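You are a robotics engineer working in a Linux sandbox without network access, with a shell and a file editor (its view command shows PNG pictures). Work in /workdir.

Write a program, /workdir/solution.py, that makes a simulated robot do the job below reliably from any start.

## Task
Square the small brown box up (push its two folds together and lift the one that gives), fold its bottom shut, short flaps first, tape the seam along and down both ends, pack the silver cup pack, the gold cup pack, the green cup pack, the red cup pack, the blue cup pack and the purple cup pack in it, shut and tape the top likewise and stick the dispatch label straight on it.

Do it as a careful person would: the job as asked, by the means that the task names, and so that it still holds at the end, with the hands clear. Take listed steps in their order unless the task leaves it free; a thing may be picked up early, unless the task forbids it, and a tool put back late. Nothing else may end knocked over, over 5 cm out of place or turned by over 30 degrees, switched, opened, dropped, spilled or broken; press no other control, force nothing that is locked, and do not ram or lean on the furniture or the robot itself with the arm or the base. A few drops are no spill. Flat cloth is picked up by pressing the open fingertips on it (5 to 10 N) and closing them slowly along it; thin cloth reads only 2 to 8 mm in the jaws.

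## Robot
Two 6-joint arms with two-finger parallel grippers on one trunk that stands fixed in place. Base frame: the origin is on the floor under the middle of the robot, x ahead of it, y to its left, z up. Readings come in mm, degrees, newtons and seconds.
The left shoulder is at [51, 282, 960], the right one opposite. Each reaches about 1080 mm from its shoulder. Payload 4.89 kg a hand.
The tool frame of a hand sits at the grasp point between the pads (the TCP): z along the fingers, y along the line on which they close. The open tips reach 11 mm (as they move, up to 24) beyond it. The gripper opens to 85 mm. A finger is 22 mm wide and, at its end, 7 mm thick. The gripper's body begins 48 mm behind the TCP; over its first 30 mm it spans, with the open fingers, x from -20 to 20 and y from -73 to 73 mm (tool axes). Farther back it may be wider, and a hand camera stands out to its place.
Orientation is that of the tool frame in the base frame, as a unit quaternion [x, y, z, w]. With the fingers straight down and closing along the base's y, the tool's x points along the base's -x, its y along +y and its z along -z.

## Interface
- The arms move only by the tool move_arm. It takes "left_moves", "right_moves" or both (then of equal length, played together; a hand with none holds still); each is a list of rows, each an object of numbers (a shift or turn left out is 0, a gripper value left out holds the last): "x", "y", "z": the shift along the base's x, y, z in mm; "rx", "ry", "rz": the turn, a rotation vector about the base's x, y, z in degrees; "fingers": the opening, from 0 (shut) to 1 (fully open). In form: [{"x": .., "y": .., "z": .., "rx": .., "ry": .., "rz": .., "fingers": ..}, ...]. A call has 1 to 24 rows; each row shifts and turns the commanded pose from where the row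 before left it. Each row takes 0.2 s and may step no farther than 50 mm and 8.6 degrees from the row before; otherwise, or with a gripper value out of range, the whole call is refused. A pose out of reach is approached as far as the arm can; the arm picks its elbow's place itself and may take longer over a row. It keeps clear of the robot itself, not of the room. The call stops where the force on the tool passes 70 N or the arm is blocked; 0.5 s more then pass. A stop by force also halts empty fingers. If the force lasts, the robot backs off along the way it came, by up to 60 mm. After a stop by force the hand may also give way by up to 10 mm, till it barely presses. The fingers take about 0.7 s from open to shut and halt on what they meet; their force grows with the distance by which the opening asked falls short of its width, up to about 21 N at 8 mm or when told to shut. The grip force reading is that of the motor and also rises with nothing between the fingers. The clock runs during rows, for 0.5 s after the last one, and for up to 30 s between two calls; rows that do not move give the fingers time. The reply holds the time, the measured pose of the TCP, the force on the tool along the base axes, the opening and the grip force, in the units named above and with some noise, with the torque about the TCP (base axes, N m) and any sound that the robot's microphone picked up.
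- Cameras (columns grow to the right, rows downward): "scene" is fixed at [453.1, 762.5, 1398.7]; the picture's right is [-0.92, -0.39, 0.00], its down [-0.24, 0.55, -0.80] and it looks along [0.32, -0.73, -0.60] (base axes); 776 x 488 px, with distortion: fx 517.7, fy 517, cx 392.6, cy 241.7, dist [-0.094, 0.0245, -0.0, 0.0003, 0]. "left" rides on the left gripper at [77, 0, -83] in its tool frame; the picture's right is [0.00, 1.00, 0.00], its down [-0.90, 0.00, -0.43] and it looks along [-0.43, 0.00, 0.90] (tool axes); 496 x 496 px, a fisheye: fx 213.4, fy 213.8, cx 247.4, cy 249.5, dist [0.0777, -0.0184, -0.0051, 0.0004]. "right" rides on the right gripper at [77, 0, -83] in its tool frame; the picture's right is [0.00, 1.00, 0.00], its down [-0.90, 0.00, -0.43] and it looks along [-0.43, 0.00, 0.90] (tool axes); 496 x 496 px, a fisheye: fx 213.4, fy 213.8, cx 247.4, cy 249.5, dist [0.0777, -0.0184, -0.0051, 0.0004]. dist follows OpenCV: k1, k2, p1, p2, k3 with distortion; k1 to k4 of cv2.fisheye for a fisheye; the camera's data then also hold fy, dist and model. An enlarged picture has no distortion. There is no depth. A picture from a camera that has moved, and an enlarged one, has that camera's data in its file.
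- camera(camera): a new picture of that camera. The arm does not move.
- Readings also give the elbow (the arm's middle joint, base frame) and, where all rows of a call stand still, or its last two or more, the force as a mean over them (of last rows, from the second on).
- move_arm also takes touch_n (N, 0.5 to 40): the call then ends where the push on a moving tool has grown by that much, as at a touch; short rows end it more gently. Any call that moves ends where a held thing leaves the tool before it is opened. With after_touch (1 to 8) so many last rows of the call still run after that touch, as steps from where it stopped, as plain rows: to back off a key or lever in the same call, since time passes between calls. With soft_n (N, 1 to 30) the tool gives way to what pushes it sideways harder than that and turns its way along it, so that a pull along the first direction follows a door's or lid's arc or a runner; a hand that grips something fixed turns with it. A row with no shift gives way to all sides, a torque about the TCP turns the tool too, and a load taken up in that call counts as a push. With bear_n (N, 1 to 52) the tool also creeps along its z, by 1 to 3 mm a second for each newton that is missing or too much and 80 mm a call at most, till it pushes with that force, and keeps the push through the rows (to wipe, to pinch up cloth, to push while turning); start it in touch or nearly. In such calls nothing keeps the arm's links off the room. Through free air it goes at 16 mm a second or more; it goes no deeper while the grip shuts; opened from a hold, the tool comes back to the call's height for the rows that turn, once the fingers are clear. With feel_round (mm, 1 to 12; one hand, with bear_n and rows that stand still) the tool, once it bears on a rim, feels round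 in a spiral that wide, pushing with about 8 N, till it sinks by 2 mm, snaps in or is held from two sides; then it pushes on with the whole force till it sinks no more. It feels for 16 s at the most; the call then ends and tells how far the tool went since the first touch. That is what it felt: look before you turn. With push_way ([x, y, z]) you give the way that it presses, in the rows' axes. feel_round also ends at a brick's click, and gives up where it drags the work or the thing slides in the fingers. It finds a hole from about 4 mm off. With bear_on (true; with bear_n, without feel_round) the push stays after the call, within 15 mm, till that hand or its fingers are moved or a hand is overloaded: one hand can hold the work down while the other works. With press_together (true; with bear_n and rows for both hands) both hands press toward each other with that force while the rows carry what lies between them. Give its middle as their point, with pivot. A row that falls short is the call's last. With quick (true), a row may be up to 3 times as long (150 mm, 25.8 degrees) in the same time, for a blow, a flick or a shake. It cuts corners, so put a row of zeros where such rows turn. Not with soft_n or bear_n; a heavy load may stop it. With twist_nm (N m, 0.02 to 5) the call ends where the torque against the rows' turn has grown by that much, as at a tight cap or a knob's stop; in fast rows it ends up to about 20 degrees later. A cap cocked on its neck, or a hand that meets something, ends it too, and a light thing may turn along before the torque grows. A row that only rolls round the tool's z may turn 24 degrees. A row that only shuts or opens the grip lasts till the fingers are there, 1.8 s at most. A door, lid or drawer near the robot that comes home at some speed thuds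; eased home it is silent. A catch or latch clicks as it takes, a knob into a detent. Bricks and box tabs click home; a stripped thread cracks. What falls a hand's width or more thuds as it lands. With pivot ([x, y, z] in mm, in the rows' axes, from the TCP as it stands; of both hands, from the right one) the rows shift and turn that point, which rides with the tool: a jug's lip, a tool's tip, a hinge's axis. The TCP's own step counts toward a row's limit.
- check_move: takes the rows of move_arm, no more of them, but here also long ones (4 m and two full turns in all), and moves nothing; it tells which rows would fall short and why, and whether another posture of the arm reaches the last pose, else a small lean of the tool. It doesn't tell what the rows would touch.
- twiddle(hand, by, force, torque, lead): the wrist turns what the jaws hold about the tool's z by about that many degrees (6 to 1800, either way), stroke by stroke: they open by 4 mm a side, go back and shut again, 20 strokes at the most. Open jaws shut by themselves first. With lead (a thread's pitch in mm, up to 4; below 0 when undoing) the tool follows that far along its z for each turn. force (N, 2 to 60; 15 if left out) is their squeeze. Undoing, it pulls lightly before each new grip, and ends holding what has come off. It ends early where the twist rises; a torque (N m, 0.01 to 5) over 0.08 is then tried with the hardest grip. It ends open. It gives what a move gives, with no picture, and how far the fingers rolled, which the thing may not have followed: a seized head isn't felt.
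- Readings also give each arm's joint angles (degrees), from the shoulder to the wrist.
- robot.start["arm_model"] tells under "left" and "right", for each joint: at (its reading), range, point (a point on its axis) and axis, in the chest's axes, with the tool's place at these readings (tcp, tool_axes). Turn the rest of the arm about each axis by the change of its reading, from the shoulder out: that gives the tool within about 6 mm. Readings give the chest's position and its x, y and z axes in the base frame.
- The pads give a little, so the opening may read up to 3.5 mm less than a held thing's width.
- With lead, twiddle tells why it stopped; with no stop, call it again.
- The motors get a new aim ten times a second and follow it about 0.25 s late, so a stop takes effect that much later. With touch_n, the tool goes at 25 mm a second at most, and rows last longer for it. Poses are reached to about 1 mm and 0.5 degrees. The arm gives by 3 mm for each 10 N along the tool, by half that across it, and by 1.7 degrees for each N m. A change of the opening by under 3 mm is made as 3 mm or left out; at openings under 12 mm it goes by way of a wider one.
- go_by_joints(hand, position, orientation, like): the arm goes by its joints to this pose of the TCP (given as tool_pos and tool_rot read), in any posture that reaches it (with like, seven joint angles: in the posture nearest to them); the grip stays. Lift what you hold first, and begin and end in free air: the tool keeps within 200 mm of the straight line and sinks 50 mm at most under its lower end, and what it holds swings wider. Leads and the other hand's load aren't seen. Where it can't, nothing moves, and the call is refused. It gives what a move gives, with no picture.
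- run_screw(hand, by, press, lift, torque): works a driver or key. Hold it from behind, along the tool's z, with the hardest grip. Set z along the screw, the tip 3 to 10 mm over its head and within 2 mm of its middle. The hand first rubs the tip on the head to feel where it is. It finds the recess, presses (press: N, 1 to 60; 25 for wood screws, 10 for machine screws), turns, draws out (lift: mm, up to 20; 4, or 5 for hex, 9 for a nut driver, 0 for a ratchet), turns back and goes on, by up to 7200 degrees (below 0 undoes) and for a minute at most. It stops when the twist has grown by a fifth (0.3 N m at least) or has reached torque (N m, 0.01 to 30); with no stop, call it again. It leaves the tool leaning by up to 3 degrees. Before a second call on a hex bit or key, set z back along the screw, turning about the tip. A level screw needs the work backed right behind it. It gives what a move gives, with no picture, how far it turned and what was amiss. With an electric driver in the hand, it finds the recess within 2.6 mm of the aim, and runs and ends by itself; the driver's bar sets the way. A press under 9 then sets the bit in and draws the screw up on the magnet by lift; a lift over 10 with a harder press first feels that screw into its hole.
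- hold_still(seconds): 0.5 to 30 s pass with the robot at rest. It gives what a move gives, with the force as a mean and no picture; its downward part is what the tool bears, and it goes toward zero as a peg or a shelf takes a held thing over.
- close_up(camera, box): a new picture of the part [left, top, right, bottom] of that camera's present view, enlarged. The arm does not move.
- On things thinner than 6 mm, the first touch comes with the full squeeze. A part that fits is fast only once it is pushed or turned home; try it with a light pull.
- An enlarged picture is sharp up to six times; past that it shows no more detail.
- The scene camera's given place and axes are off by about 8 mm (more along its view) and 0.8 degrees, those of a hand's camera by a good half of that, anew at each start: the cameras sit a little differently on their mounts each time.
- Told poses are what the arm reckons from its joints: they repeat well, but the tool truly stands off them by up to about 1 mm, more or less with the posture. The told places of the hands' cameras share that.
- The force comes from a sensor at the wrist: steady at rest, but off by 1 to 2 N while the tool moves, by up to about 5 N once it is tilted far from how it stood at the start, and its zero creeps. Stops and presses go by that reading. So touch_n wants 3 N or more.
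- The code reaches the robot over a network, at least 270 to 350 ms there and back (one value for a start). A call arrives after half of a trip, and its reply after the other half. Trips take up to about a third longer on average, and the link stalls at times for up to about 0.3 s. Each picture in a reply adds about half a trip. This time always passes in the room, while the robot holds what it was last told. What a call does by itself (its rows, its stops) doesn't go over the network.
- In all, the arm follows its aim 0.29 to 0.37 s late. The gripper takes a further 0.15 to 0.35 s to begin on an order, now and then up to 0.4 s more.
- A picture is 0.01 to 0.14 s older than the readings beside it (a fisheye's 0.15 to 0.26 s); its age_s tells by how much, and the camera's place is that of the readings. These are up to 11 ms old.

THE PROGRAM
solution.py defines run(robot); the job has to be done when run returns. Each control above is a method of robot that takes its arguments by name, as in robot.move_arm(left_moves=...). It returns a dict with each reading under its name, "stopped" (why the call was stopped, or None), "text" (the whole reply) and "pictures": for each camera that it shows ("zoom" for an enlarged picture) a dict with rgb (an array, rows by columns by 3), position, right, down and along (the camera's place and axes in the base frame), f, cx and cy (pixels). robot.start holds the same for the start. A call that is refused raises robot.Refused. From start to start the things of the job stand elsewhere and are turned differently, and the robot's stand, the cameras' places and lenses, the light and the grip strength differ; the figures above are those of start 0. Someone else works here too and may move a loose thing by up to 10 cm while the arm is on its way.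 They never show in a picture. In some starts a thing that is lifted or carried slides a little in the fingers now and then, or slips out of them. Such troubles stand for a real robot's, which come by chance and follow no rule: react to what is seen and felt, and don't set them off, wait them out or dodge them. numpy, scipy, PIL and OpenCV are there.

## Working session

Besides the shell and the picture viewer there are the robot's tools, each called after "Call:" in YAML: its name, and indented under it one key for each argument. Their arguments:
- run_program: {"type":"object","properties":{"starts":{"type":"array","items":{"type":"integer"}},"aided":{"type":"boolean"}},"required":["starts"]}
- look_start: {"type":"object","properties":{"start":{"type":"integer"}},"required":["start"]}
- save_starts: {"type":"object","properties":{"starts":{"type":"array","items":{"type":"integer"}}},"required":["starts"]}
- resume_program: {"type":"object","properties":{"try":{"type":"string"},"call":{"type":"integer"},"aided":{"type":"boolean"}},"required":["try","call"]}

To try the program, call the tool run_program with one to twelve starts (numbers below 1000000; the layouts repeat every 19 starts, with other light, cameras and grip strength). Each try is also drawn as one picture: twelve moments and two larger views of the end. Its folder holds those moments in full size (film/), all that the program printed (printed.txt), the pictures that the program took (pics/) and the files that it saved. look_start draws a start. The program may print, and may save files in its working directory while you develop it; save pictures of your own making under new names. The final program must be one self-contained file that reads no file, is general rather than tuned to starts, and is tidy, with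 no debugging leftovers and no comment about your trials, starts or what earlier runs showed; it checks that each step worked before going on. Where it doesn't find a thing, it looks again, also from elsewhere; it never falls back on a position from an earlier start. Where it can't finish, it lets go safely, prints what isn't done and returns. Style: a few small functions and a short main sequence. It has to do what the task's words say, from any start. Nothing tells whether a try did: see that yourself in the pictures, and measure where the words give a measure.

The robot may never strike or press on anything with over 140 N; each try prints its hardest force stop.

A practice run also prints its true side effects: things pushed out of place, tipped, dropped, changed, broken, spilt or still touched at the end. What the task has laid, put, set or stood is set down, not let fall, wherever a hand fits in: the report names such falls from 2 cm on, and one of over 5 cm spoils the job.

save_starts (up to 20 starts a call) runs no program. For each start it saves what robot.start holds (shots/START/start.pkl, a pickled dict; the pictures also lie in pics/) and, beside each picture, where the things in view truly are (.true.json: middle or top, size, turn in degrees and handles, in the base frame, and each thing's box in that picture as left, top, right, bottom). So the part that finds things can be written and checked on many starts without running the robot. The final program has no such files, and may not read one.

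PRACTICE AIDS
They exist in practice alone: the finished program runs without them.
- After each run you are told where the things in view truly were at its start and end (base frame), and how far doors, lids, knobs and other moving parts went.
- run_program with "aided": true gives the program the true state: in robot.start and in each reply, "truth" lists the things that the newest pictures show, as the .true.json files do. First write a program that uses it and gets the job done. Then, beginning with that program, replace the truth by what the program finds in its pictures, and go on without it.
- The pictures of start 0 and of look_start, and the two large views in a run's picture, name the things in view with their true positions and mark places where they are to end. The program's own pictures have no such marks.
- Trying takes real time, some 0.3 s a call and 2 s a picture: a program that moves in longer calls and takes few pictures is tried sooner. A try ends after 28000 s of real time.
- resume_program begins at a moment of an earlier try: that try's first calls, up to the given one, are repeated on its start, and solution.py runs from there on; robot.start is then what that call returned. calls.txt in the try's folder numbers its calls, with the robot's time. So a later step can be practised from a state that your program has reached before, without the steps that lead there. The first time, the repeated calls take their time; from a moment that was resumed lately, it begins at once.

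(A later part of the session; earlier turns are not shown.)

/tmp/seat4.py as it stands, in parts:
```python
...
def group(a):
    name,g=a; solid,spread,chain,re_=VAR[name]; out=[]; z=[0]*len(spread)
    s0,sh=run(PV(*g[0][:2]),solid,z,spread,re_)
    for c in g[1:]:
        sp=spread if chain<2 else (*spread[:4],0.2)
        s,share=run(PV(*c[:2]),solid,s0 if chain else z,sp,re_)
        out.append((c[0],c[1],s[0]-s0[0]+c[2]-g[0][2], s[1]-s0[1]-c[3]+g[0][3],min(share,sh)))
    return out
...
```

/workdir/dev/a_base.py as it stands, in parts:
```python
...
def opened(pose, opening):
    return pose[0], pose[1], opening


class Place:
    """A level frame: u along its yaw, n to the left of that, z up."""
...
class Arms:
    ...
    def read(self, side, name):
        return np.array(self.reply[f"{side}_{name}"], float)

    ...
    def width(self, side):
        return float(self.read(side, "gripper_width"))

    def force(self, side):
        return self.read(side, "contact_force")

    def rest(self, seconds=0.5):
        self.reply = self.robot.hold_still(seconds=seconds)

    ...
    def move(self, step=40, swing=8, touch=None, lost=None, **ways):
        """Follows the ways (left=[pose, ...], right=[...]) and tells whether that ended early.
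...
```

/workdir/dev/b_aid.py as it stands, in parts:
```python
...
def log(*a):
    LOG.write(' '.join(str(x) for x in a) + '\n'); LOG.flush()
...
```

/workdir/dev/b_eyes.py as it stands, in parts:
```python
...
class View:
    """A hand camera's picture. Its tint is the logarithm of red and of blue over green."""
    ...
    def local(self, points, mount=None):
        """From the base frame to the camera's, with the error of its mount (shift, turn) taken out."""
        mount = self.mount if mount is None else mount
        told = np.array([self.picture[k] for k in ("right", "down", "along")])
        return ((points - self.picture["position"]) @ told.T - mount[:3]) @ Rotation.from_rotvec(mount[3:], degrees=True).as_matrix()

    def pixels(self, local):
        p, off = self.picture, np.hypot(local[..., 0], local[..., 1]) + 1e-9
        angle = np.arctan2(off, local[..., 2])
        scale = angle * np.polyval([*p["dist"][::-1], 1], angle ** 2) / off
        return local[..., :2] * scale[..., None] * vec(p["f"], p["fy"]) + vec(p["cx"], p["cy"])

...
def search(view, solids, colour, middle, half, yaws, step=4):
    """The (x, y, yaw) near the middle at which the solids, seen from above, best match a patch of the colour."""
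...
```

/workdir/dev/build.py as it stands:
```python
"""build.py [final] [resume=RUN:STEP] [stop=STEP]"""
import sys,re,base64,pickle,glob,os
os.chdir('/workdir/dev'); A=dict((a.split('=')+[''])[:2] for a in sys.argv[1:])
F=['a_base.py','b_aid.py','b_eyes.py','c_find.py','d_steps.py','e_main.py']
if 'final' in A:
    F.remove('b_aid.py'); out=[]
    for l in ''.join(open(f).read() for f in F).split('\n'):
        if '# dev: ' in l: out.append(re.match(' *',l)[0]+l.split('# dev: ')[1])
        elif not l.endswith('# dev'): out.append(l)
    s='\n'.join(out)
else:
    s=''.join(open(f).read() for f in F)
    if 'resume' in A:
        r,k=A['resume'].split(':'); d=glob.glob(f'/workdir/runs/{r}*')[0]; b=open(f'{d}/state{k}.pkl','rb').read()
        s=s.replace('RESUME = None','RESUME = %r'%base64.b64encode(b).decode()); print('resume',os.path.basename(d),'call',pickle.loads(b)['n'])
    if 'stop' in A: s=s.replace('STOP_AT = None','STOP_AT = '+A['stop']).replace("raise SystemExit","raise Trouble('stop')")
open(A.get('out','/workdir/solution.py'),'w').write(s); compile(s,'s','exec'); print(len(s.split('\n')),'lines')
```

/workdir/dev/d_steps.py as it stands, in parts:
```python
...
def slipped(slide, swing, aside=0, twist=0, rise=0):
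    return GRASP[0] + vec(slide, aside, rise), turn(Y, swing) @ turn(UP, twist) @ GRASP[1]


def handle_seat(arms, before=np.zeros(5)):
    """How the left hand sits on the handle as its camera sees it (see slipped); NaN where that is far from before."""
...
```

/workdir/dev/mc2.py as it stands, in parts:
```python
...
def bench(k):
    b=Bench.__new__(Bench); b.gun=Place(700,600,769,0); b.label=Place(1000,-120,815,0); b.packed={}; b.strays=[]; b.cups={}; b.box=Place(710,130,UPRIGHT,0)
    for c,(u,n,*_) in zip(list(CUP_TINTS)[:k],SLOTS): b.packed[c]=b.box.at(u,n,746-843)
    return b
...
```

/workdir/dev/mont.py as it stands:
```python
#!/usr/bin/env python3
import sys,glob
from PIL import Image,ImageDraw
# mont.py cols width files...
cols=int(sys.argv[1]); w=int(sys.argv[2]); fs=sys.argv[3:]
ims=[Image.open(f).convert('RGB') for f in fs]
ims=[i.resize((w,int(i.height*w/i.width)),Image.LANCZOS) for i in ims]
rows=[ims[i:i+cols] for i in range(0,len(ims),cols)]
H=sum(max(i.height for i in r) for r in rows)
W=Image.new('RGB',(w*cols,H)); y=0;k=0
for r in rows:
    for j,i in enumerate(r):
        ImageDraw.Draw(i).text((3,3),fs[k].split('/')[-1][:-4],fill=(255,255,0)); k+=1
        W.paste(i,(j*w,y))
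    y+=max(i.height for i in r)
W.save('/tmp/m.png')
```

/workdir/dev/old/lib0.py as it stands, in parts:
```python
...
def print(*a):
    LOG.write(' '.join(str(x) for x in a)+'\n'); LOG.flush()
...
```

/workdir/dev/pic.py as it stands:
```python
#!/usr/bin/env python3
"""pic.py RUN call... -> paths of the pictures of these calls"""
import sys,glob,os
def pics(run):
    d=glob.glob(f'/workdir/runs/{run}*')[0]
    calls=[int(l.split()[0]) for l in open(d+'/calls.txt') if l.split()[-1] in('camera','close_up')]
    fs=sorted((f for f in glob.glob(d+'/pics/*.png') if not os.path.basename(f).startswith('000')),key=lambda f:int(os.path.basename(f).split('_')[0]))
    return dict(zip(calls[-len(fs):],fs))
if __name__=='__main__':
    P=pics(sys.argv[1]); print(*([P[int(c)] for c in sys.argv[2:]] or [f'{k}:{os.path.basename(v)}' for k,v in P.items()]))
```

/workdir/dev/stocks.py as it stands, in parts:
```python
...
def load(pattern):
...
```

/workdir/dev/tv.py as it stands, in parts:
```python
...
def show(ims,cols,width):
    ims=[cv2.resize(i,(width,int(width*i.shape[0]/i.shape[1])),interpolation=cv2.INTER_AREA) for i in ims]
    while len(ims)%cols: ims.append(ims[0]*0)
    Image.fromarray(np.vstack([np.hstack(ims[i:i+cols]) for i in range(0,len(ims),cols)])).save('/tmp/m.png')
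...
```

View /tmp/m.png

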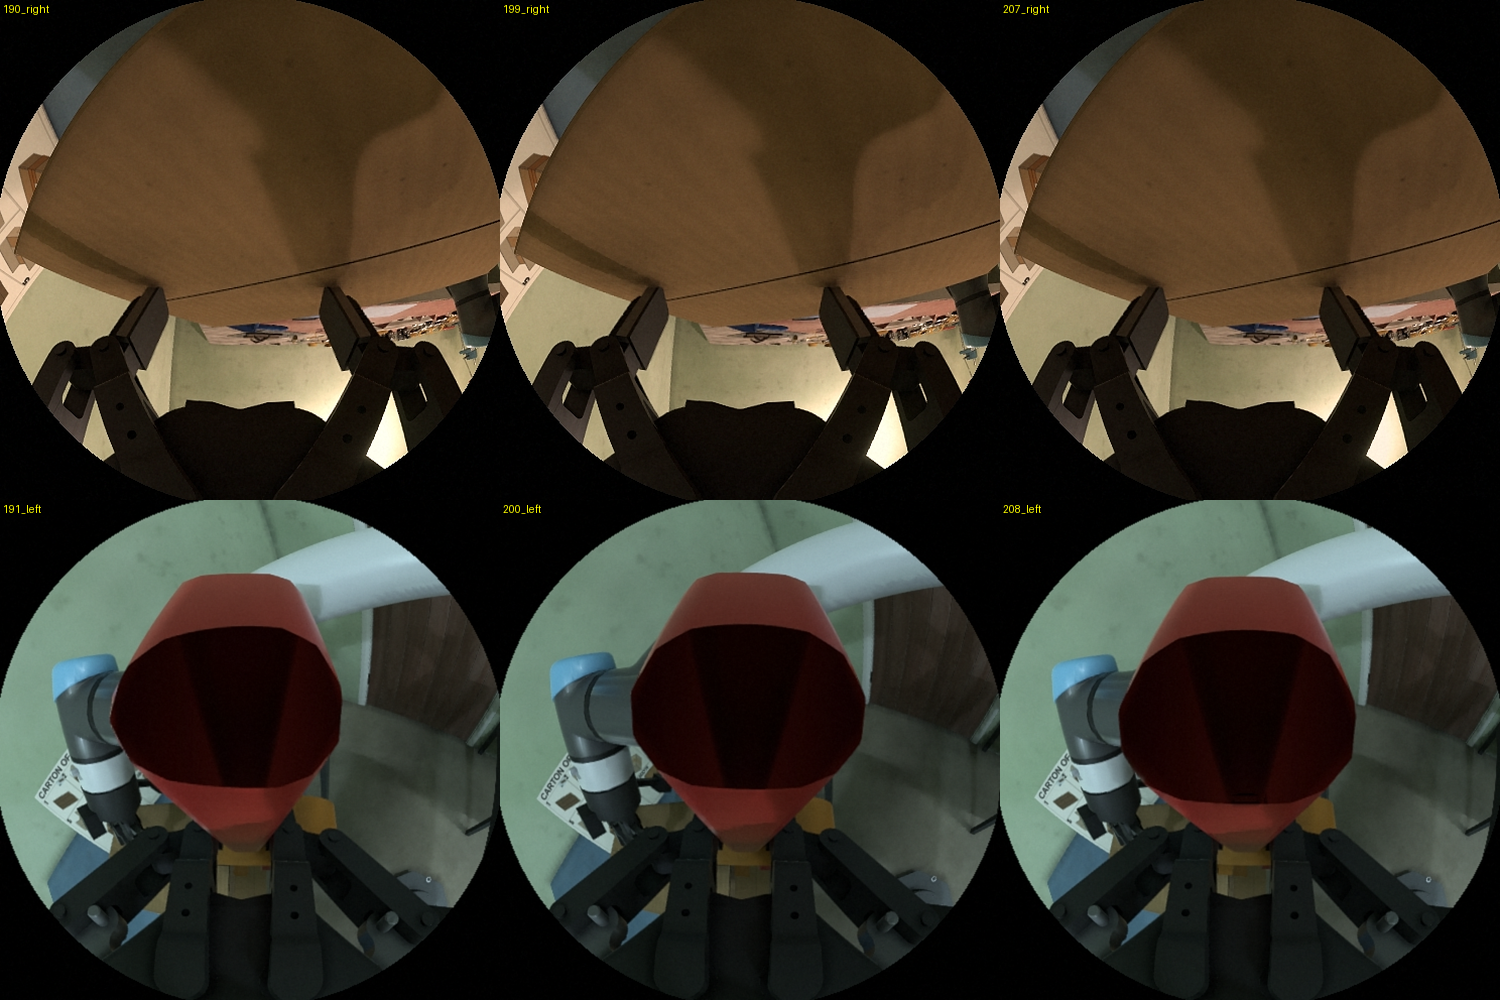

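```bash
cd /workdir/dev && sed -n 38,80p ../runs/071_start106/log.txt | cut -c1-190; python3 pic.py 071_start106 | tr ' ' '\n' | tail -8; ls ../runs/071_start106 ../runs/071_start106/film; cat insp.py ends.py
```

```text
== STEP 2 fold the bottom shut #105 t=213
creased #109 t=233 | l e[-0.  -0.8  1.6] F[-3.3,-2.4,1.3] w34.4 | r e[ 0.4 -0.4  1.5] F[1.8,2.4,2.8] w34.4
long flaps down #115 t=251 | l e[ 1.9 -1.2  7.7] F[1.3,-0.6,12.0] w34.8 | r e[-2.8  0.4  5.8] F[-3.0,0.5,6.8] w26.3
seam held #120 t=264 | l e[0.5 0.  1.7] F[-1.4,1.8,0.7] w85.1 | r e[-0.3 -1.2  6.9] F[0.5,-0.1,10.4] w85.8
   box standing_shape [705.6 149.6  36.5 189.5] 0.89
     T#123 bbf=90 bw=91 fbf=90 lbf=93 lw=89 rbf=95 rw=89 | in [705.0, 152.0, 926.0] -143.0 | front [650.0, 226.0, 881.0] -143.0 90
== STEP 3 tape the bottom #123 t=266
   locate red [762.6 546.  -26.1] 1.0
   locate red [761.7 545.7 -26. ] 1.0
     T#129 red tape gun [854.0, 521.0, 769.0] -26.0 0 [[762.0, 546.0, 769.0]]
   seat [ 0.2  0.1 -0.2 -0.3 -0.3] 0.9 grip 20.9 true h[ 0.3 -0.   0.6] c[0.4 0.6 0.6] swing 0.0
tipped #134 t=287 | l e[-0.1  0.7  1.6] F[-1.9,2.1,2.3] w21.8
   seat [ 0.1 -0.5 -0.  -0.2 -1. ] 0.8 grip 20.7 true h[ 1.1 -0.4  2.4] c[1. 0. 0.] swing -1.4
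   seat [ 0.2 -0.6 -0.4 -0.4 -0.7] 0.82 grip 21.0 true h[ 0.8 -0.7  2.1] c[ 0.8 -0.1 -0.5] swing -1.6
   feel -3 2.8
   ! #146 move_arm 309.3 heard: rip
   feel 0 4.3
   ! #149 move_arm 316.1 heard: rip
roll [-135.5   18.   110. ] #149 t=316 | l e[ 0.5 -0.7  0.3] F[-1.9,1.6,-3.8] w21.8
   feel -3 7.9
roll [-100.    12.3  105. ] #155 t=326 | l e[-0.3  0.1  2.1] F[-2.8,1.4,4.3] w21.8
   ! #158 move_arm 335.9 heard: snap
roll [120.   12.3  42. ] #159 t=341 | l e[ 0.9  0.3 -0.3] F[-1.7,2.5,-1.4] w21.8
roll [150   2  35] #160 t=345 | l e[1.1 0.2 0.1] F[-0.6,2.4,-3.2] w21.8
   feel -3 2.4
   ! #165 move_arm 351.9 heard: rip
   feel 0 3.3
   feel 3 4.3
roll [127.8 -25.8  35. ] #170 t=358 | l e[2.4 1.1 0.7] F[2.6,4.7,-2.3] w24.1
   seat [-1.2 -2.5  0.4  4.8 -1.1] 0.63 grip 20.4 true h[2.4 3.9 4.6] c[ 4.4 -3.8  0.5] swing -2.5
   ! #173 move_arm 364.9 heard: rip, snap
roll [128.8 -25.8  50. ] #173 t=365 | l e[0.7 0.9 0.8] F[3.2,5.3,-1.5] w25.2
   seat [-3.4 -1.2 -0.5 -1.  -0.8] 0.89 grip 20.3 true h[ 4.3 -0.4  2.6] c[3.6 0.4 1.2] swing -0.9
   box standing_shape [697.5 149.2  37.1 214.6] 0.72
     T#187 bbf=54 bw=88 fbf=54 lbf=93 lw=92 rbf=95 rw=92 | in [697.0, 150.0, 926.0] -143.0 | front [642.0, 223.0, 881.0] -143.0 90
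TROUBLE the tape does not hold the flaps
     T#188 bbf=54 bw=88 fbf=54 lbf=93 lw=92 rbf=95 rtf=-0 rw=92 | in [697.0, 150.0, 926.0] -143.0 | front [642.0, 223.0, 881.0] -143.0 90
133:166_left.png
138:172_left.png
141:175_left.png
172:209_left.png
181:220_left.png
186:225_left.png
187:226_right.png
188:227_scene.png
../runs/071_start106:
calls.txt
film
film.png
log.txt
pics
printed.txt
solution.py
state0.pkl
state1.pkl
state2.pkl
state3.pkl

../runs/071_start106/film:
00_0s.png
01_24s.png
02_40s.png
03_67s.png
04_93s.png
05_120s.png
06_145s.png
07_186s.png
08_233s.png
09_296s.png
10_346s.png
11_401s.png
def inspect(arms, box):
    arms.move(left=[(box.at(185, 30, 120), box.hand(20, 180, 12), 1.0), (box.at(185, 30, 40), box.hand(20, 180, 12), 1.0)]); arms.views('left'); truth(arms, 'box'); arms.home('left')
    arms.move(right=[(box.at(-200, 0, 120), box.hand(180), 1.0), (box.at(-200, 0, 20), box.hand(180), 1.0)]); arms.views('right'); truth(arms, 'box'); arms.home('right')
    arms.move(left=[(box.at(0, 0, 120), box.hand(90), 1.0)]); arms.views('left'); arms.home('left')
"""ends.py RUN x y z yaw STATE_RUN [k]: rectified end walls and top from the inspect() pictures (the last k=3)"""
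from tv import *
import pickle,glob,os
run=sys.argv[1]; box=Place(*map(float,sys.argv[2:6])); st=pickle.load(open(glob.glob(f'/workdir/runs/{sys.argv[6]}*/state1.pkl')[0],'rb'))
fs=sorted(glob.glob(f'/workdir/runs/{run}/pics/*.png'),key=lambda f:int(os.path.basename(f).split('_')[0]))[-3:]; ims=[]
for f,kind in zip(fs,'fnt'):
    side='left' if 'left' in f else 'right'; v=View(vis.load(f[:-4]),side,st['mount'][side],st['cast'][side])
    a,b=np.meshgrid(np.arange(-110,110,.4),np.arange(20,-110,-.4)) if kind!='t' else np.meshgrid(np.arange(-145,145,.53),np.arange(100,-100,-.615))
    L=np.dstack([0*a+133.6,a,b]) if kind=='f' else np.dstack([0*a-133.6,-a,b]) if kind=='n' else np.dstack([a,b,0*a+2])
    im=cv2.remap(np.asarray(v.picture['rgb']),v.pixels(v.local(box.origin+L@box.R.T)).astype(np.float32),None,cv2.INTER_CUBIC); im=np.clip(im*(150/np.percentile(im,80)),0,255).astype(np.uint8)
    if kind!='t':
        for z in range(0,-101,-10): y=int((20-z)/.4); cv2.line(im,(185,y),(205,y),(255,255,255),1); cv2.putText(im,str(z),(150,y+4),0,.4,(255,255,255))
        cv2.line(im,(275,0),(275,30),(255,255,255),1)
    ims.append(cv2.resize(im,(550,325)))
show(ims,3,550)
```

```bash
cd /workdir/dev && python3 mont.py 2 750 ../runs/071_start106/pics/{225_left,226_right,227_scene}.png ../runs/071_start106/film/10_346s.png
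```

```text
(no output)
```

View /tmp/m.png

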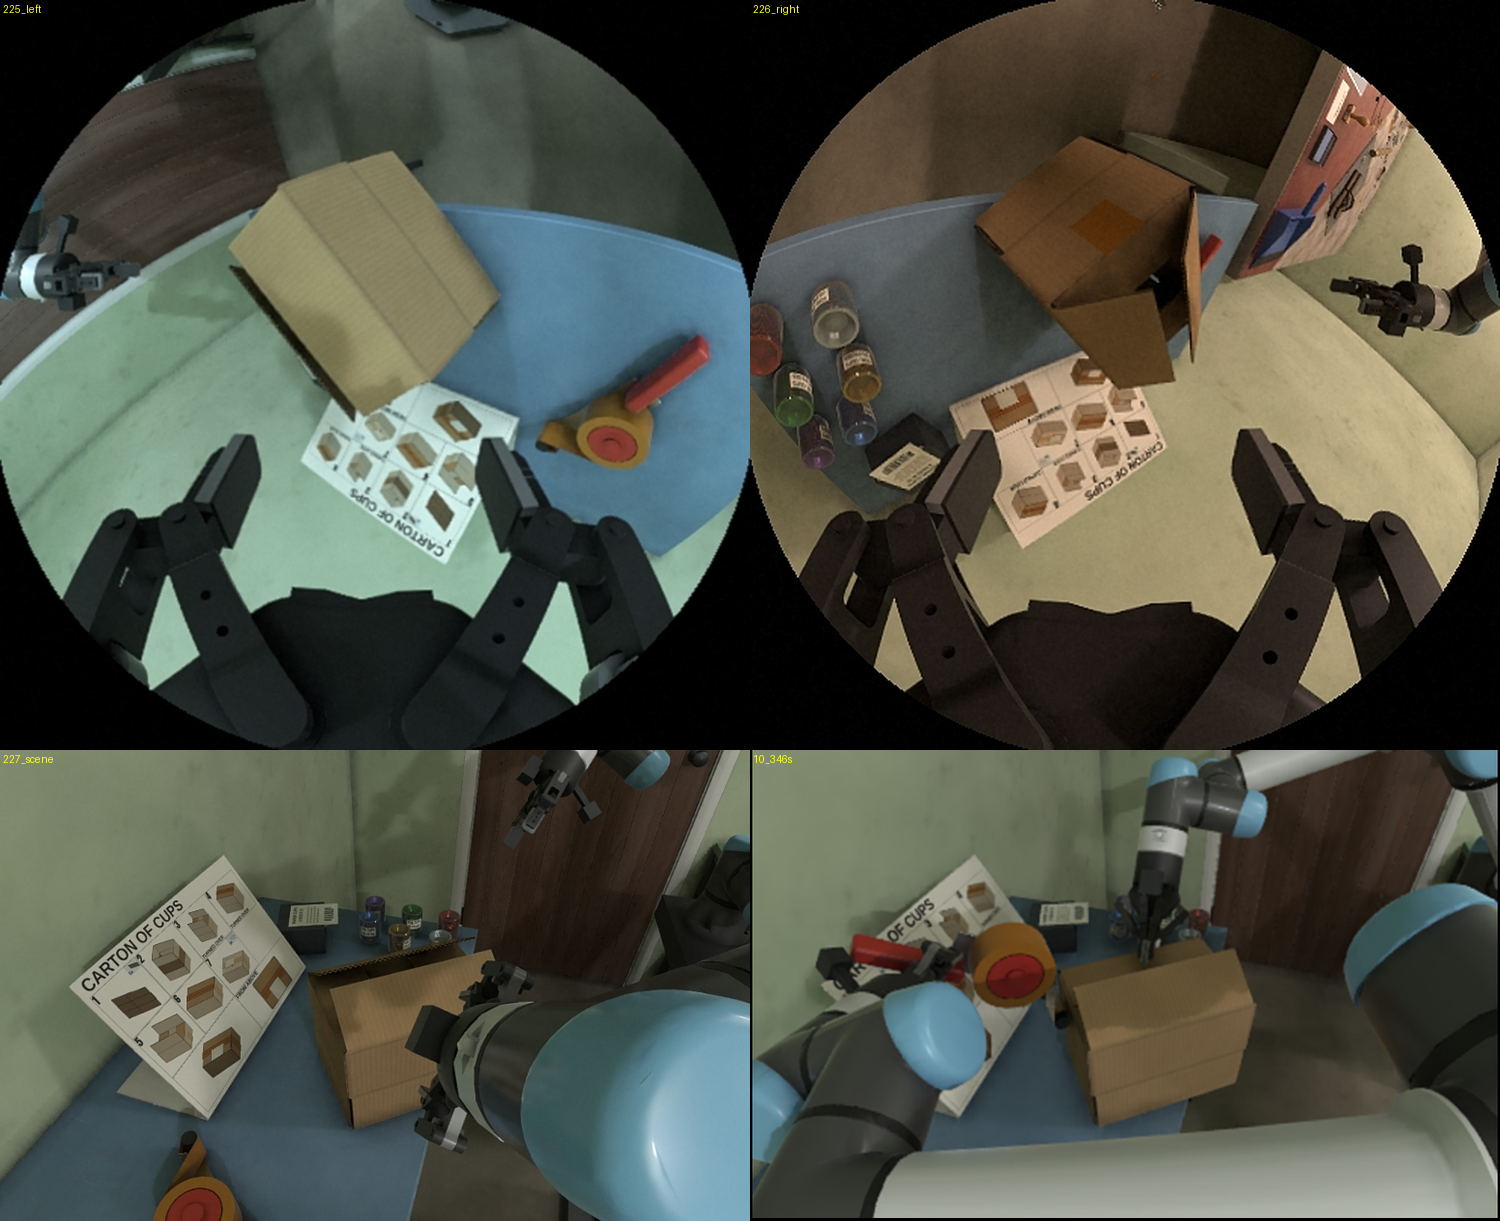

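```bash
cd /workdir/dev && cat tv.py | head -40 && cat > /tmp/r1.py <<'E'
from tv import *
import pickle
st=pickle.load(open('/workdir/runs/071_start106/state1.pkl','rb'))
v=View(vis.load('/workdir/runs/071_start106/pics/226_right'),'right',st['mount']['right'],st['cast']['right'])
box=Place(697.5,149.2,932,37.1)
a,b=np.meshgrid(np.arange(-110,110,.25),np.arange(30,-110,-.25))
L=np.dstack([0*a-133.6,-a,b])
im=cv2.remap(np.asarray(v.picture['rgb']),v.pixels(v.local(box.origin+L@box.R.T)).astype(np.float32),None,cv2.INTER_CUBIC); im=np.clip(im*(150/np.percentile(im,80)),0,255).astype(np.uint8)
for z in range(0,-101,-10): y=int((30-z)/.25); cv2.line(im,(285,y),(305,y),(255,255,255),1); cv2.putText(im,str(z),(240,y+4),0,.4,(255,255,255))
show([im],1,880)
E
./py /tmp/r1.py
```

```text
import sys,json,time,numpy as np,cv2
from PIL import Image
import vis
exec(open('/workdir/dev/a_base.py').read()); exec(open('/workdir/dev/b_eyes.py').read())
np.set_printoptions(precision=1,suppress=True,linewidth=200)
S=(38,40,42,46,48,50,51,53)
def V(path,mount=None,cast=None):
    side='left' if path.endswith('_l') else 'right'
    return View(vis.load(path),side,np.zeros(6) if mount is None else mount[side],np.zeros(2) if cast is None else cast[side])
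def truth(s): return json.load(open(f'/workdir/runs/036_start{s}/truth.json'))
def flat_true(T):
    b=T['small brown box']; yaw=b['yaw']+180; return np.r_[(np.array(b['centre'])-90*heading(yaw))[:2],yaw]
def draw(v,solids,colour=None,reach=3,scale=2):
    im=cv2.resize(np.asarray(v.picture['rgb']),None,fx=scale,fy=scale,interpolation=cv2.INTER_CUBIC)
    for s in solids:
        B,o=v.outline(s)
        for p in v.pixels(B@s): cv2.circle(im,tuple(((p+.5)*scale-.5).round().astype(int).tolist()),1,(0,255,0),-1)
        if colour:
            for p in v.border(s,colour,reach)[1]: cv2.circle(im,tuple(((p+.5)*scale-.5).round().astype(int).tolist()),1,(255,0,255),-1)
    return im
def show(ims,cols,width):
    ims=[cv2.resize(i,(width,int(width*i.shape[0]/i.shape[1])),interpolation=cv2.INTER_AREA) for i in ims]
    while len(ims)%cols: ims.append(ims[0]*0)
    Image.fromarray(np.vstack([np.hstack(ims[i:i+cols]) for i in range(0,len(ims),cols)])).save('/tmp/m.png')
from pic import pics
def log(*a): print(*a)
def PV(run,call,cal=True):
    import pickle,glob
    f=pics(run)[call]; side='left' if 'left' in f else 'right'; st=sorted(glob.glob(f.split('/pics')[0]+'/state*.pkl'))
    s=pickle.load(open(st[0],'rb')) if cal and st else None
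    return View(vis.load(f[:-4]),side,s['mount'][side] if s else np.zeros(6),s['cast'][side] if s else np.zeros(2))
def tool_of(v):
    p=v.picture; C=np.array([p[k] for k in('right','down','along')]); T=np.array([[0,1,0],unit(vec(-.9,0,-.43)),unit(vec(-.43,0,.9))]); R=C.T@T
    return p['position']-R@vec(77,0,-83),R
```

View /tmp/m.png

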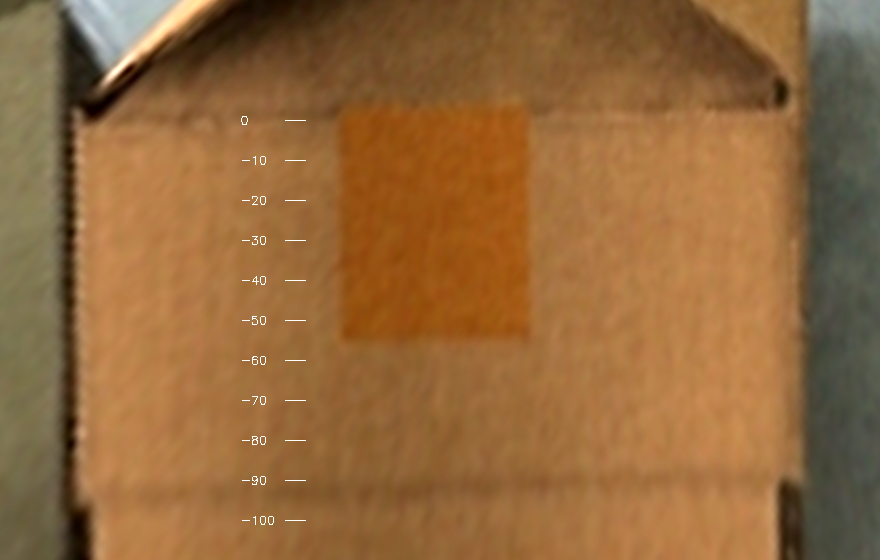

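```bash
cd /workdir/dev && cat > /tmp/r2.py <<'E'
import glob,re
for r in sorted(glob.glob('/workdir/runs/0[67][0-9]_start*/log.txt')):
    L=open(r).read().split('\n'); out=[]
    for i,l in enumerate(L):
        if re.match(r'roll \[ ?-1[0-9.]+ +18\.? +110',l):
            c0=int(re.search(r'#(\d+)',l).group(1)); s=''
            near=re.match(r'roll \[ ?(-[0-9.]+)',l).group(1)
            for m in L[i+1:i+14]:
                if m.startswith('roll [120'): break
                if 'heard' in m: s+=' +%d%s:%s'%(int(re.search(r'#(\d+)',m).group(1))-c0,'h' if 'hold' in m else 'm',m.split('heard: ')[1].replace('rip','r').replace(', ',''))
                elif 'feel' in m: s+=' f'+m.split()[1]+'='+m.split()[2]
                elif m.startswith('roll [-100'): s+=' |%d'%(int(re.search(r'#(\d+)',m).group(1))-c0)
            out.append(near+s)
    if out and ('069' in r or '071' in r or '066' in r): print(r.split('/')[3][:13],' ;; '.join(out))
E
python3 /tmp/r2.py; cat exp.py; ls old | tail -30
```

```text
066_start1008 -136.9 f-3=0.5 f0=2.3 +7m:r f3=7.1 +10m:r |10 +13m:rrr +14m:rrr ;; -136.5 f-3=0.4 f0=3.4 +7m:r f3=7.1 +10m:r |10 +13m:rrr +14m:rrr
066_start1020 -133. f-3=1.7 +5m:r f0=7.4 +8m:r |8 +11m:rrr +12m:rr ;; -133.1 +3m:r f-3=5.2 +6m:r |6 +9m:rrr +10m:rrr
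066_start1026 -134. f-3=0.1 f0=3.5 +7m:r f3=7.1 +10m:r |10 +13m:rrr +14m:rrr ;; -133.1 f-3=0.5 +5m:r f0=5.4 +8m:r |8 +11m:rrr +12m:rrr
066_start1058 -131.4 f-3=5.9 +6m:r |6 +9m:rrr +10m:rr ;; -136.2 f-3=4.2 +5m:r +6m:r |6 +9m:rrr +10m:rr
066_start106 -135.6 f-3=2.7 +5m:r f0=6.3 +8m:r |8 +11m:rrr +12m:rrr ;; -132.7 +3m:r f-3=4.5 +6m:r |6 +9m:rrr +10m:rr
066_start1069 -133.2 +3m:r f-3=2.0 f0=6.1 +8m:r |8 +11m:rrr +12m:rrr ;; -133.1 +3m:r f-3=0.8 f0=5.8 +8m:r |8 +11m:rrr +12m:rrr
066_start1076 -135.1 +4h:r f-3=4.9 +6m:r |6 +9m:rrr +10m:rr ;; -132.3 +3m:r f-3=5.0 +6m:r |6 +9m:rrr +10m:rr
066_start1081 -133.6 f-3=2.7 +5m:r f0=6.2 +8m:r |8 +11m:rrr +12m:rr ;; -133.3 +3m:r f-3=4.9 +6m:r |6 +9m:rrr +10m:rr
066_start1082 -134.1 f-3=1.5 +5m:r f0=7.5 +8m:r |8 +11m:rrr +12m:rrr
066_start1092 -133.3 f-3=0.8 f0=0.9 f3=0.7 f6=0.6 f9=1.0 f12=3.6 f15=7.7 +18m:r |18 +21m:rrr +22m:rrr
066_start1093 -132.2 f-3=3.3 +5m:r f0=7.1 +8m:r |8 +11m:rrr +12m:rrr ;; -135.9 +3m:r f-3=3.9 f0=6.9 +8m:r |8 +12m:rrr +13m:rrr
066_start1097 -133. f-3=0.5 f0=0.3 f3=3.1 +9m:r f6=7.3 +12m:r |12 +15m:rrr +16m:rr ;; -132.3 +4h:r f-3=4.3 +6m:r |6 +9m:rrr +10m:rrr
069_start1082 -135.8 f-3=0.3 f0=3.4 +7m:r f3=6.3 +10m:r |10 +13m:rrr +14m:rr ;; -135.4 f-3=0.2 +6h:r f0=5.3 +8m:r |8 +11m:rrr +12m:rr
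069_start1092 -136. f-3=0.7 f0=0.8 +7m:r f3=6.7 +10m:r |10 +13m:rrr +14m:rrr ;; -136.6 f-3=0.5 f0=1.4 +7m:r f3=7.6 +10m:r |10 +13m:rrr +14m:rrr
069_start1097 -133.3 f-3=3.5 +5m:r f0=6.9 +8m:r |8 +11m:rrr +12m:rr ;; -133. +3m:r f-3=5.8 +6m:r |6 +9m:rrr +10m:rr
069_start110 -136.2 +3m:r f-3=6.8 +6m:r |6 +9m:rrr +10m:rrr ;; -135.4 +3m:r f-3=5.5 +6m:r |6 +9m:rrr +10m:rrr
069_start111 -133.6 f-3=0.8 f0=4.2 +7m:r +8m:r |8 +11m:rrr +12m:rrr ;; -132.9 f-3=0.3 +5m:r f0=5.9 +8m:r |8 +11m:rrr +12m:rr
069_start112 -135.4 f-3=2.2 +5m:r f0=7.1 +8m:r |8 +11m:rrr +12m:rrr ;; -135.3 f-3=2.8 +5m:r f0=6.8 +8m:r |8 +12m:rrr +13m:rr
069_start113 -135.5 f-3=0.4 +5m:r f0=5.1 +8m:r |8 +11m:rrr +12m:rrr ;; -132.8 f-3=2.5 +5m:r f0=5.9 +8m:r |8 +11m:rrr +12m:rrr
069_start114 -133.9 +3m:r f-3=6.0 +6m:r |6 +9m:rrr +10m:rr ;; -136. +3m:r f-3=6.1 +6m:r |6 +10m:rrr +11m:rr
069_start115 -135.4 f-3=0.5 +5m:r f0=5.8 +8m:r |8 +11m:rrr +12m:rrr ;; -136. f-3=1.4 +5m:r f0=7.3 +8m:r |8 +11m:rrr +12m:rrr
069_start116 -133.8 f-3=0.4 +6h:r f0=4.9 +8m:r |8 +11m:rrr +12m:rrr ;; -138.4 f-3=0.4 f0=2.2 +7m:r f3=7.3 +10m:r |10 +13m:rrr +14m:rrr
069_start117 -135.4 f-3=1.2 +5m:r f0=5.7 +8m:r |8 +11m:rrr +12m:rrr ;; -133. f-3=1.7 +5m:r f0=5.6 +8m:r |8 +11m:rrr +12m:rrr
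071_start106 -135.5 f-3=7.9 |6 +9m:snap
071_start118 -133.1 +3m:r f-3=3.7 f0=7.0 +8m:r |8 +11m:rrr +12m:rrr ;; -135.1 f-3=1.8 +5m:r f0=7.3 +8m:r |8 +11m:rrr +12m:rr
071_start119 -132.6 f-3=2.4 +5m:r f0=6.5 +8m:r |8 +11m:rrr +12m:rr
071_start120 -132.9 f-3=-0.7 f0=3.9 f3=7.0 +10m:r |10 +13m:rrr +14m:rr ;; -135.6 +3m:r f-3=6.0 +6m:r |6 +9m:rrr +10m:rrr
071_start121 -135.5 f-3=0.4 +5m:r f0=5.2 +8m:r |8 +11m:rrr +12m:rrr ;; -136.8 f-3=-0.8 +5m:r f0=5.6 +8m:r |8 +11m:rrr +12m:rrr
071_start122 -133.3 +4h:r f-3=4.8 +6m:r |6 +9m:rrr +10m:rr ;; -136.5 +4h:r f-3=5.0 +6m:r |6 +9m:rrr +10m:rrr
071_start123 -138.4 f-3=4.5 +5m:r +6m:r |6 +9m:rrr +10m:rr ;; -133.6 f-3=0.4 +5m:r f0=4.7 +8m:r |8 +11m:rrr +12m:rr
071_start124 -135.3 f-3=1.8 +5m:r f0=6.5 +8m:r |8 +11m:rrr +12m:rrr ;; -133.4 +3m:r f-3=2.3 f0=6.7 +8m:r |8 +11m:rrr +12m:rr
071_start125 -135.5 f-3=1.8 +5m:r f0=6.6 +8m:r |8 +11m:rrr +12m:rr ;; -133.3 f-3=0.4 +5m:r f0=5.7 +8m:r |8 +11m:rrr +12m:rrr
071_start126 -138.1 f-3=3.6 +5m:r f0=8.1 +8m:r |8 +11m:rrr +12m:rrr ;; -137.3 f-3=1.3 +5m:r f0=5.9 +8m:r |8 +11m:rrr +12m:rrr
071_start127 -127.7 +4h:r f-3=5.3 +6m:r |6 +9m:rrr +10m:rr ;; -135.2 f-3=5.4 |6 +9m:snapr +10m:rr
071_start128 -136.6 f-3=2.5 +5m:r f0=6.9 +8m:r |8 +11m:rrr +12m:rr ;; -135.8 f-3=0.0 +5m:r f0=6.9 +8m:r |8 +11m:rrr +12m:rr
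"""exp.py RUN STEP file : solution.py = dev build + file (which defines go(arms, bench)); for resume_program at any call"""
import sys,subprocess
subprocess.run(['python3','/workdir/dev/build.py',f'resume={sys.argv[1]}:{sys.argv[2]}'])
s=open('/workdir/solution.py').read()+'\nKEEP=%d\n'%(len(sys.argv)>4)+open(sys.argv[3]).read()+'''
def run(robot):
    arms = Arms(robot); arms.robot = Tap(robot); aim = dict(arms.aim)
    bench = resumed(arms, list(STEPS)); arms.aim = arms.aim if KEEP else aim; arms.robot.n = 0
    try: go(arms, bench)
    except Trouble as t: log("TROUBLE", t)
'''
open('/workdir/solution.py','w').write(s)
e6.py
e7.py
e8.py
e9.py
e_main_066.py
inject.py
inject2.py
lib0.py
lib1.py
m1.py
m10.py
m11.py
m12.py
m13.py
m14.py
m2.py
m3.py
m4.py
m5.py
m6.py
m7.py
m8.py
m9.py
scan_gun.py
solution_054.py
t1.py
t2.py
t3.py
t4.py
t5.py
```

```bash
cd /workdir/dev; cat b_aid.py | sed -n 1,69p; cat > /tmp/x1.py <<'E'
def go(arms, bench):
    box, held = bench.box, slipped(0, -0.7)
    at = partial(roller_at, box, held)
    arms.aim["left"] = opened(arms.aim["left"], 0.0)
    for u in (-116, -119, -122, -124, -126, -128, -130):
        arms.heard = []
        arms.move(left=[at(u, 21, 108)], step=6); arms.rest(); z = arms.force("left")
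        arms.move(left=[at(u, 12, 108)], step=4); arms.rest()
        log("u", u, arms.force("left") - z, arms.width("left"), arms.heard, arms.reply["text"].partition("heard:")[2][:20])
        arms.move(left=[at(u, 21, 108)], step=4)
        log("   up", arms.heard)
E
python3 exp.py 071_start106 3 /tmp/x1.py
```

```text
import json, pickle, base64
from PIL import Image
LOG = open('log.txt', 'w')
np.set_printoptions(precision=1, suppress=True, linewidth=200)
RESUME = None
STOP_AT = None
def log(*a):
    LOG.write(' '.join(str(x) for x in a) + '\n'); LOG.flush()
def note(arms, tag, hs=HANDS):
    L = arms.reply
    log(tag, '#%d t=%.0f' % (arms.robot.n, L['time_s']), *[('| %s e%s F%s w%.1f' % (h[0], arms.pose(h)[0] - arms.aim[h][0], L[h + '_contact_force'], L[h + '_gripper_width'])).replace(', ', ',') for h in hs])
def truth(arms, key, cam=None):
    if cam: arms.robot.camera(camera=cam)
    T = arms.robot.T
    if not T: return
    if key == 'box':
        t = T.get('small brown box inside', {}); u = T.get('small brown box', {})
        log('     T#%d' % arms.robot.n, ' '.join('%s=%.0f' % (''.join(w[0] for w in n.split()[3:]), t['now']) for n, t in sorted(T.items()) if 'now' in t), '| in', t.get('top'), t.get('yaw'), '| front', u.get('centre'), u.get('yaw'), u.get('tilt'))
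    else:
        for n, t in T.items():
            if key in n and (key != 'red' or 'cup' in n): log('     T#%d' % arms.robot.n, n, *[t[k] for k in ('centre', 'yaw', 'tilt', 'handles') if k in t])
def snap(arms, name, *cams, keys=()):
    for c in cams or ('scene',): arms.robot.camera(camera=c)
    log('   snap', name, '#%d' % arms.robot.n)
    for k in keys or (name,): truth(arms, k)
def true_seat(arms):
    t = arms.robot.T.get('red tape gun')
    if not t or 'handles' not in t: return None
    p, R, _ = arms.pose('left'); G = R @ GRASP[1].T; o = p - G @ GRASP[0]
    h, c = (np.array(t['handles'][0]) - o) @ G, (np.array(t['centre']) - o) @ G
    return 'h%s c%s swing %.1f' % (h, c - (93.5, 17.5, 0), np.degrees(np.arctan2(c[2] - h[2], c[0] - h[0])))
def true_sag(arms):
    p = arms.pose('right')[0]; c = [(np.array(t['centre']) + (0, 0, 20) - p, t['tilt']) for n, t in arms.robot.T.items() if 'cup pack' in n]
    return '%s t%s' % min(c, key=lambda a: np.linalg.norm(a[0])) if c else None
def true_off(arms, foot):
    c = [(foot - np.array(t['centre']))[:2] for n, t in arms.robot.T.items() if 'cup pack' in n]
    return min(c, key=np.linalg.norm) if c else None
class Tap:
    """logs stops and sounds of every call"""
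    def __init__(s, r): s.r = r; s.start = r.start; s.Refused = r.Refused; s.n = 0; s.T = {}; s.last = ''
    def __getattr__(s, n):
        def f(**k):
            r = getattr(s.r, n)(**k); s.n += 1
            if n in ('camera', 'close_up'):
                if s.last != 'camera': s.T = {}
                s.T.update({t['name']: t for t in r.get('truth', []) or []})
            s.last = n
            extra = [l[:150] for l in r.get('text', '').split('\n') if l and not l.startswith(('time_s', 'left', 'right', 'chest', 'stop'))] if n not in ('camera', 'close_up') else []
            if r.get('stopped'): extra.append(r['stopped'][:90])
            if extra: log('   ! #%d' % s.n, n, r.get('time_s'), *extra)
            return r
        return f
def begin(arms, bench, todo):
    P = lambda p: p and (*p.origin.tolist(), float(p.yaw))
    state = dict(mount=arms.mount, cast=arms.cast, aim=arms.aim, step=len(STEPS) - len(todo), n=arms.robot.n, cups=bench.cups, wall_angle=bench.wall_angle,
                 **{k: P(getattr(bench, k)) for k in ('gun', 'label', 'box')})
    pickle.dump(state, open('state%d.pkl' % state['step'], 'wb'))
    log('== STEP', state['step'], todo[0][0], '#%d' % arms.robot.n, 't=%.0f' % arms.reply['time_s'])
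    if state['step'] == STOP_AT: raise SystemExit
def resumed(arms, todo):
    if not RESUME: return None
    s = pickle.loads(base64.b64decode(RESUME)); bench = Bench.__new__(Bench)
    arms.mount, arms.cast, arms.aim, arms.robot.n = s['mount'], s['cast'], s['aim'], s['n']
    bench.cups, bench.wall_angle, bench.packed, bench.strays = s['cups'], s['wall_angle'], {}, []
    for k in ('gun', 'label', 'box'): setattr(bench, k, s[k] and Place(*s[k]))
    del todo[:s['step']]
    return bench
resume 071_start106 call 123
1592 lines
```

Call:
resume_program:
  try: "071_start106"
  call: 149
  aided: true

```text
start 106: the program ran to its end; ended at 365 s after 35 calls; force stops 0; side effects: cups carton back bottom is still touched; cups carton front bottom is still touched; cups tape gun is still touched; picture: runs/074_start106/film.png
truly, at the start (base frame, mm): small brown box middle [728.0, 224.0, 742.0], turned -85.0 degrees; silver cup pack middle [700.0, -181.0, 774.0], turned -50.0 degrees; small brown box inside top [684.0, 220.0, 833.0], turned -85.0 degrees; gold cup pack middle [794.0, -181.0, 774.0], turned -104.0 degrees; green cup pack middle [787.0, -273.0, 774.0], turned -151.0 degrees; red cup pack middle [695.0, -271.0, 774.0], turned 6.0 degrees; blue cup pack middle [876.0, -214.0, 774.0], turned -175.0 degrees; purple cup pack middle [886.0, -288.0, 774.0], turned -176.0 degrees; dispatch label middle [1004.0, -177.0, 815.0], turned -69.0 degrees; small brown box left bottom flap middle [632.0, 256.0, 749.0], turned to 0.0 degrees (shut 90.0, open 0.0); small brown box front bottom flap middle [632.0, 216.0, 742.0], turned to 0.0 degrees (shut 90.0, open 0.0); small brown box left wall middle [724.0, 264.0, 749.0], turned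 to 2.0 degrees (shut 90.0, open 0.0); small brown box back bottom flap middle [648.0, 37.0, 752.0], turned to 0.0 degrees (shut 90.0, open 0.0); small brown box right bottom flap middle [656.0, -3.0, 745.0], turned to -0.0 degrees (shut 90.0, open 0.0); small brown box back wall middle [744.0, 45.0, 752.0], turned to 178.0 degrees (shut 90.0, open 0.0); small brown box left top flap middle [816.0, 273.0, 749.0], turned to 0.0 degrees (shut 90.0, open 0.0)
truly, at the end (base frame, mm): small brown box middle [651.0, 226.0, 881.0], turned -143.0 degrees; silver cup pack middle [700.0, -181.0, 774.0], turned -50.0 degrees; small brown box inside top [706.0, 153.0, 926.0], turned -143.0 degrees; green cup pack middle [787.0, -273.0, 774.0], turned -151.0 degrees; red cup pack middle [695.0, -271.0, 774.0], turned 6.0 degrees; dispatch label middle [1004.0, -177.0, 815.0], turned -69.0 degrees; small brown box left bottom flap middle [774.0, 204.0, 926.0], turned to 93.4 degrees (shut 90.0, open 0.0); small brown box front bottom flap middle [678.0, 189.0, 932.0], turned to 90.4 degrees (shut 90.0, open 0.0); small brown box back bottom flap middle [732.0, 114.0, 932.0], turned to 90.5 degrees (shut 90.0, open 0.0); red tape gun middle [527.0, 18.0, 1073.0], turned 33.0 degrees; small brown box left wall middle [811.0, 231.0, 881.0], turned to 89.4 degrees (shut 90.0, open 0.0); small brown box back wall middle [759.0, 78.0, 881.0], turned to 90.6 degrees (shut 90.0, open 0.0); small brown box right bottom flap middle [636.0, 100.0, 924.0], turned to 95.1 degrees (shut 90.0, open 0.0); small brown box right wall middle [600.0, 73.0, 881.0], turned to 89.4 degrees (shut 90.0, open 0.0); small brown box left top flap middle [811.0, 231.0, 789.0], turned to -0.0 degrees (shut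 90.0, open 0.0); small brown box front top flap middle [651.0, 226.0, 785.0], turned to 0.9 degrees (shut 90.0, open 0.0)
truly, parts that move: small brown box left bottom flap turns from 90 (shut) to 0 (open) degrees: 0 at the start, 0 to 93.4 on the way, 93.4 at the end; small brown box front bottom flap turns from 90 (shut) to 0 (open) degrees: 0 at the start, 0 to 90.4 on the way, 90.4 at the end; small brown box left wall turns from 90 (shut) to 0 (open) degrees: 2 at the start, 2 to 89.4 on the way, 89.4 at the end; small brown box back bottom flap turns from 90 (shut) to 0 (open) degrees: 0 at the start, 0 to 90.5 on the way, 90.5 at the end; small brown box right bottom flap turns from 90 (shut) to 0 (open) degrees: -0 at the start, -0 to 95.1 on the way, 95.1 at the end; small brown box back wall turns from 90 (shut) to 0 (open) degrees: 178 at the start, 90.6 to 178 on the way, 90.6 at the end; small brown box left top flap turns from 90 (shut) to 0 (open) degrees: 0 at the start, 0 to 0 on the way, -0 at the end; small brown box right wall turns from 90 (shut) to 0 (open) degrees: 89.4 at the start, 89.4 to 89.4 on the way, 89.4 at the end
```

```bash
cd /workdir/dev && cat ../runs/074_start106/log.txt
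```

```text
u -116 [0.6 0.4 2.7] 21.8 [] 
   up []
   ! #8 move_arm 327.7 heard: rip
u -119 [-0.5 -0.5  4.1] 21.8 ['rip'] 
   up ['rip']
u -122 [-0.5 -1.   3.5] 21.8 [] 
   up []
u -124 [-0.4  0.6  2.7] 21.8 [] 
   up []
u -126 [-0.5 -0.8  4.7] 21.8 [] 
   up []
u -128 [-0.9 -0.6  2.1] 21.8 [] 
   up []
u -130 [-0.9 -0.3  1.6] 21.8 [] 
   up []
```

```bash
cd /workdir/dev && sed -n '/^KEEP/,$p' ../runs/073_start106/solution.py; head -12 ../runs/074_start106/calls.txt; sed -n 148,160p ../runs/074_start106/calls.txt;  sed -n 148,156p ../runs/073_start106/calls.txt
```

```text
KEEP=0
def go(arms, bench):
    r = arms.robot; box = bench.box; held = slipped(0, -0.7)
    s = pickle.loads(base64.b64decode(RESUME))
    arms.aim = {h: arms.pose(h) for h in HANDS}; arms.aim['left'] = opened(arms.aim['left'], 0)
    arms.rest(); note(arms, 'start'); r.camera(camera='right'); truth(arms, 'box'); truth(arms, 'gun')
    for u, z, s in ((-122, 21, 108), (-122, 18, 108), (-122, 15, 108), (-122, 12, 108), (-122, 9, 108), (-122, 7, 108), (-122, 21, 108)):
        arms.move(left=[roller_at(box, held, u, z, s)], step=4, swing=4); arms.rest(); note(arms, 'z %d' % z, ['left'])
        if z in (21, 12): r.camera(camera='right'); r.camera(camera='left'); truth(arms, 'box')

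def run(robot):
    arms = Arms(robot); arms.robot = Tap(robot); aim = dict(arms.aim)
    bench = resumed(arms, list(STEPS)); arms.aim = arms.aim if KEEP else aim; arms.robot.n = 0
    try: go(arms, bench)
    except Trouble as t: log("TROUBLE", t)
1 2.5 s move_arm
2 5.0 s move_arm
3 6.4 s hold_still
4 6.7 s camera
5 10.0 s move_arm
6 11.3 s hold_still
7 11.7 s camera
8 15.4 s move_arm
9 16.7 s hold_still
10 17.1 s camera
11 21.3 s move_arm
12 24.5 s move_arm
148 312.0 s move_arm
149 316.1 s move_arm
150 318.1 s move_arm
151 319.4 s hold_still
152 320.9 s move_arm
153 322.2 s hold_still
154 323.7 s move_arm
155 324.8 s move_arm
156 326.2 s hold_still
157 327.7 s move_arm
158 329.0 s hold_still
159 330.6 s move_arm
160 331.7 s move_arm
148 312.0 s move_arm
149 316.1 s move_arm
150 317.5 s hold_still
151 317.9 s camera
152 320.1 s move_arm
153 321.5 s hold_still
154 321.8 s camera
155 322.3 s camera
156 323.6 s move_arm
```

```bash
cd /workdir/dev && cat > /tmp/x1.py <<'E'
def go(arms, bench):
    box, held = bench.box, slipped(0, -0.7)
    at = partial(roller_at, box, held)
    arms.aim["left"] = opened(arms.aim["left"], 0.0)
    handle_seat(arms)
    for u in (-122, -116, -122, -126):
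        arms.move(left=[at(u, 21, 108)], step=6); arms.rest(); zero = arms.force("left"); tz = arms.read("left", "ft_torque")
        for z in (18, 15, 12, 10):
            arms.move(left=[at(u, z, 108)], step=4); arms.rest()
            log("u", u, "z", z, (arms.force("left") - zero) @ box.R, (arms.read("left", "ft_torque") - tz) @ box.R * 1000, arms.width("left"))
        arms.move(left=[at(u, 21, 108)], step=4)
        handle_seat(arms)
E
python3 exp.py 071_start106 3 /tmp/x1.py
```

```text
resume 071_start106 call 123
1592 lines
```

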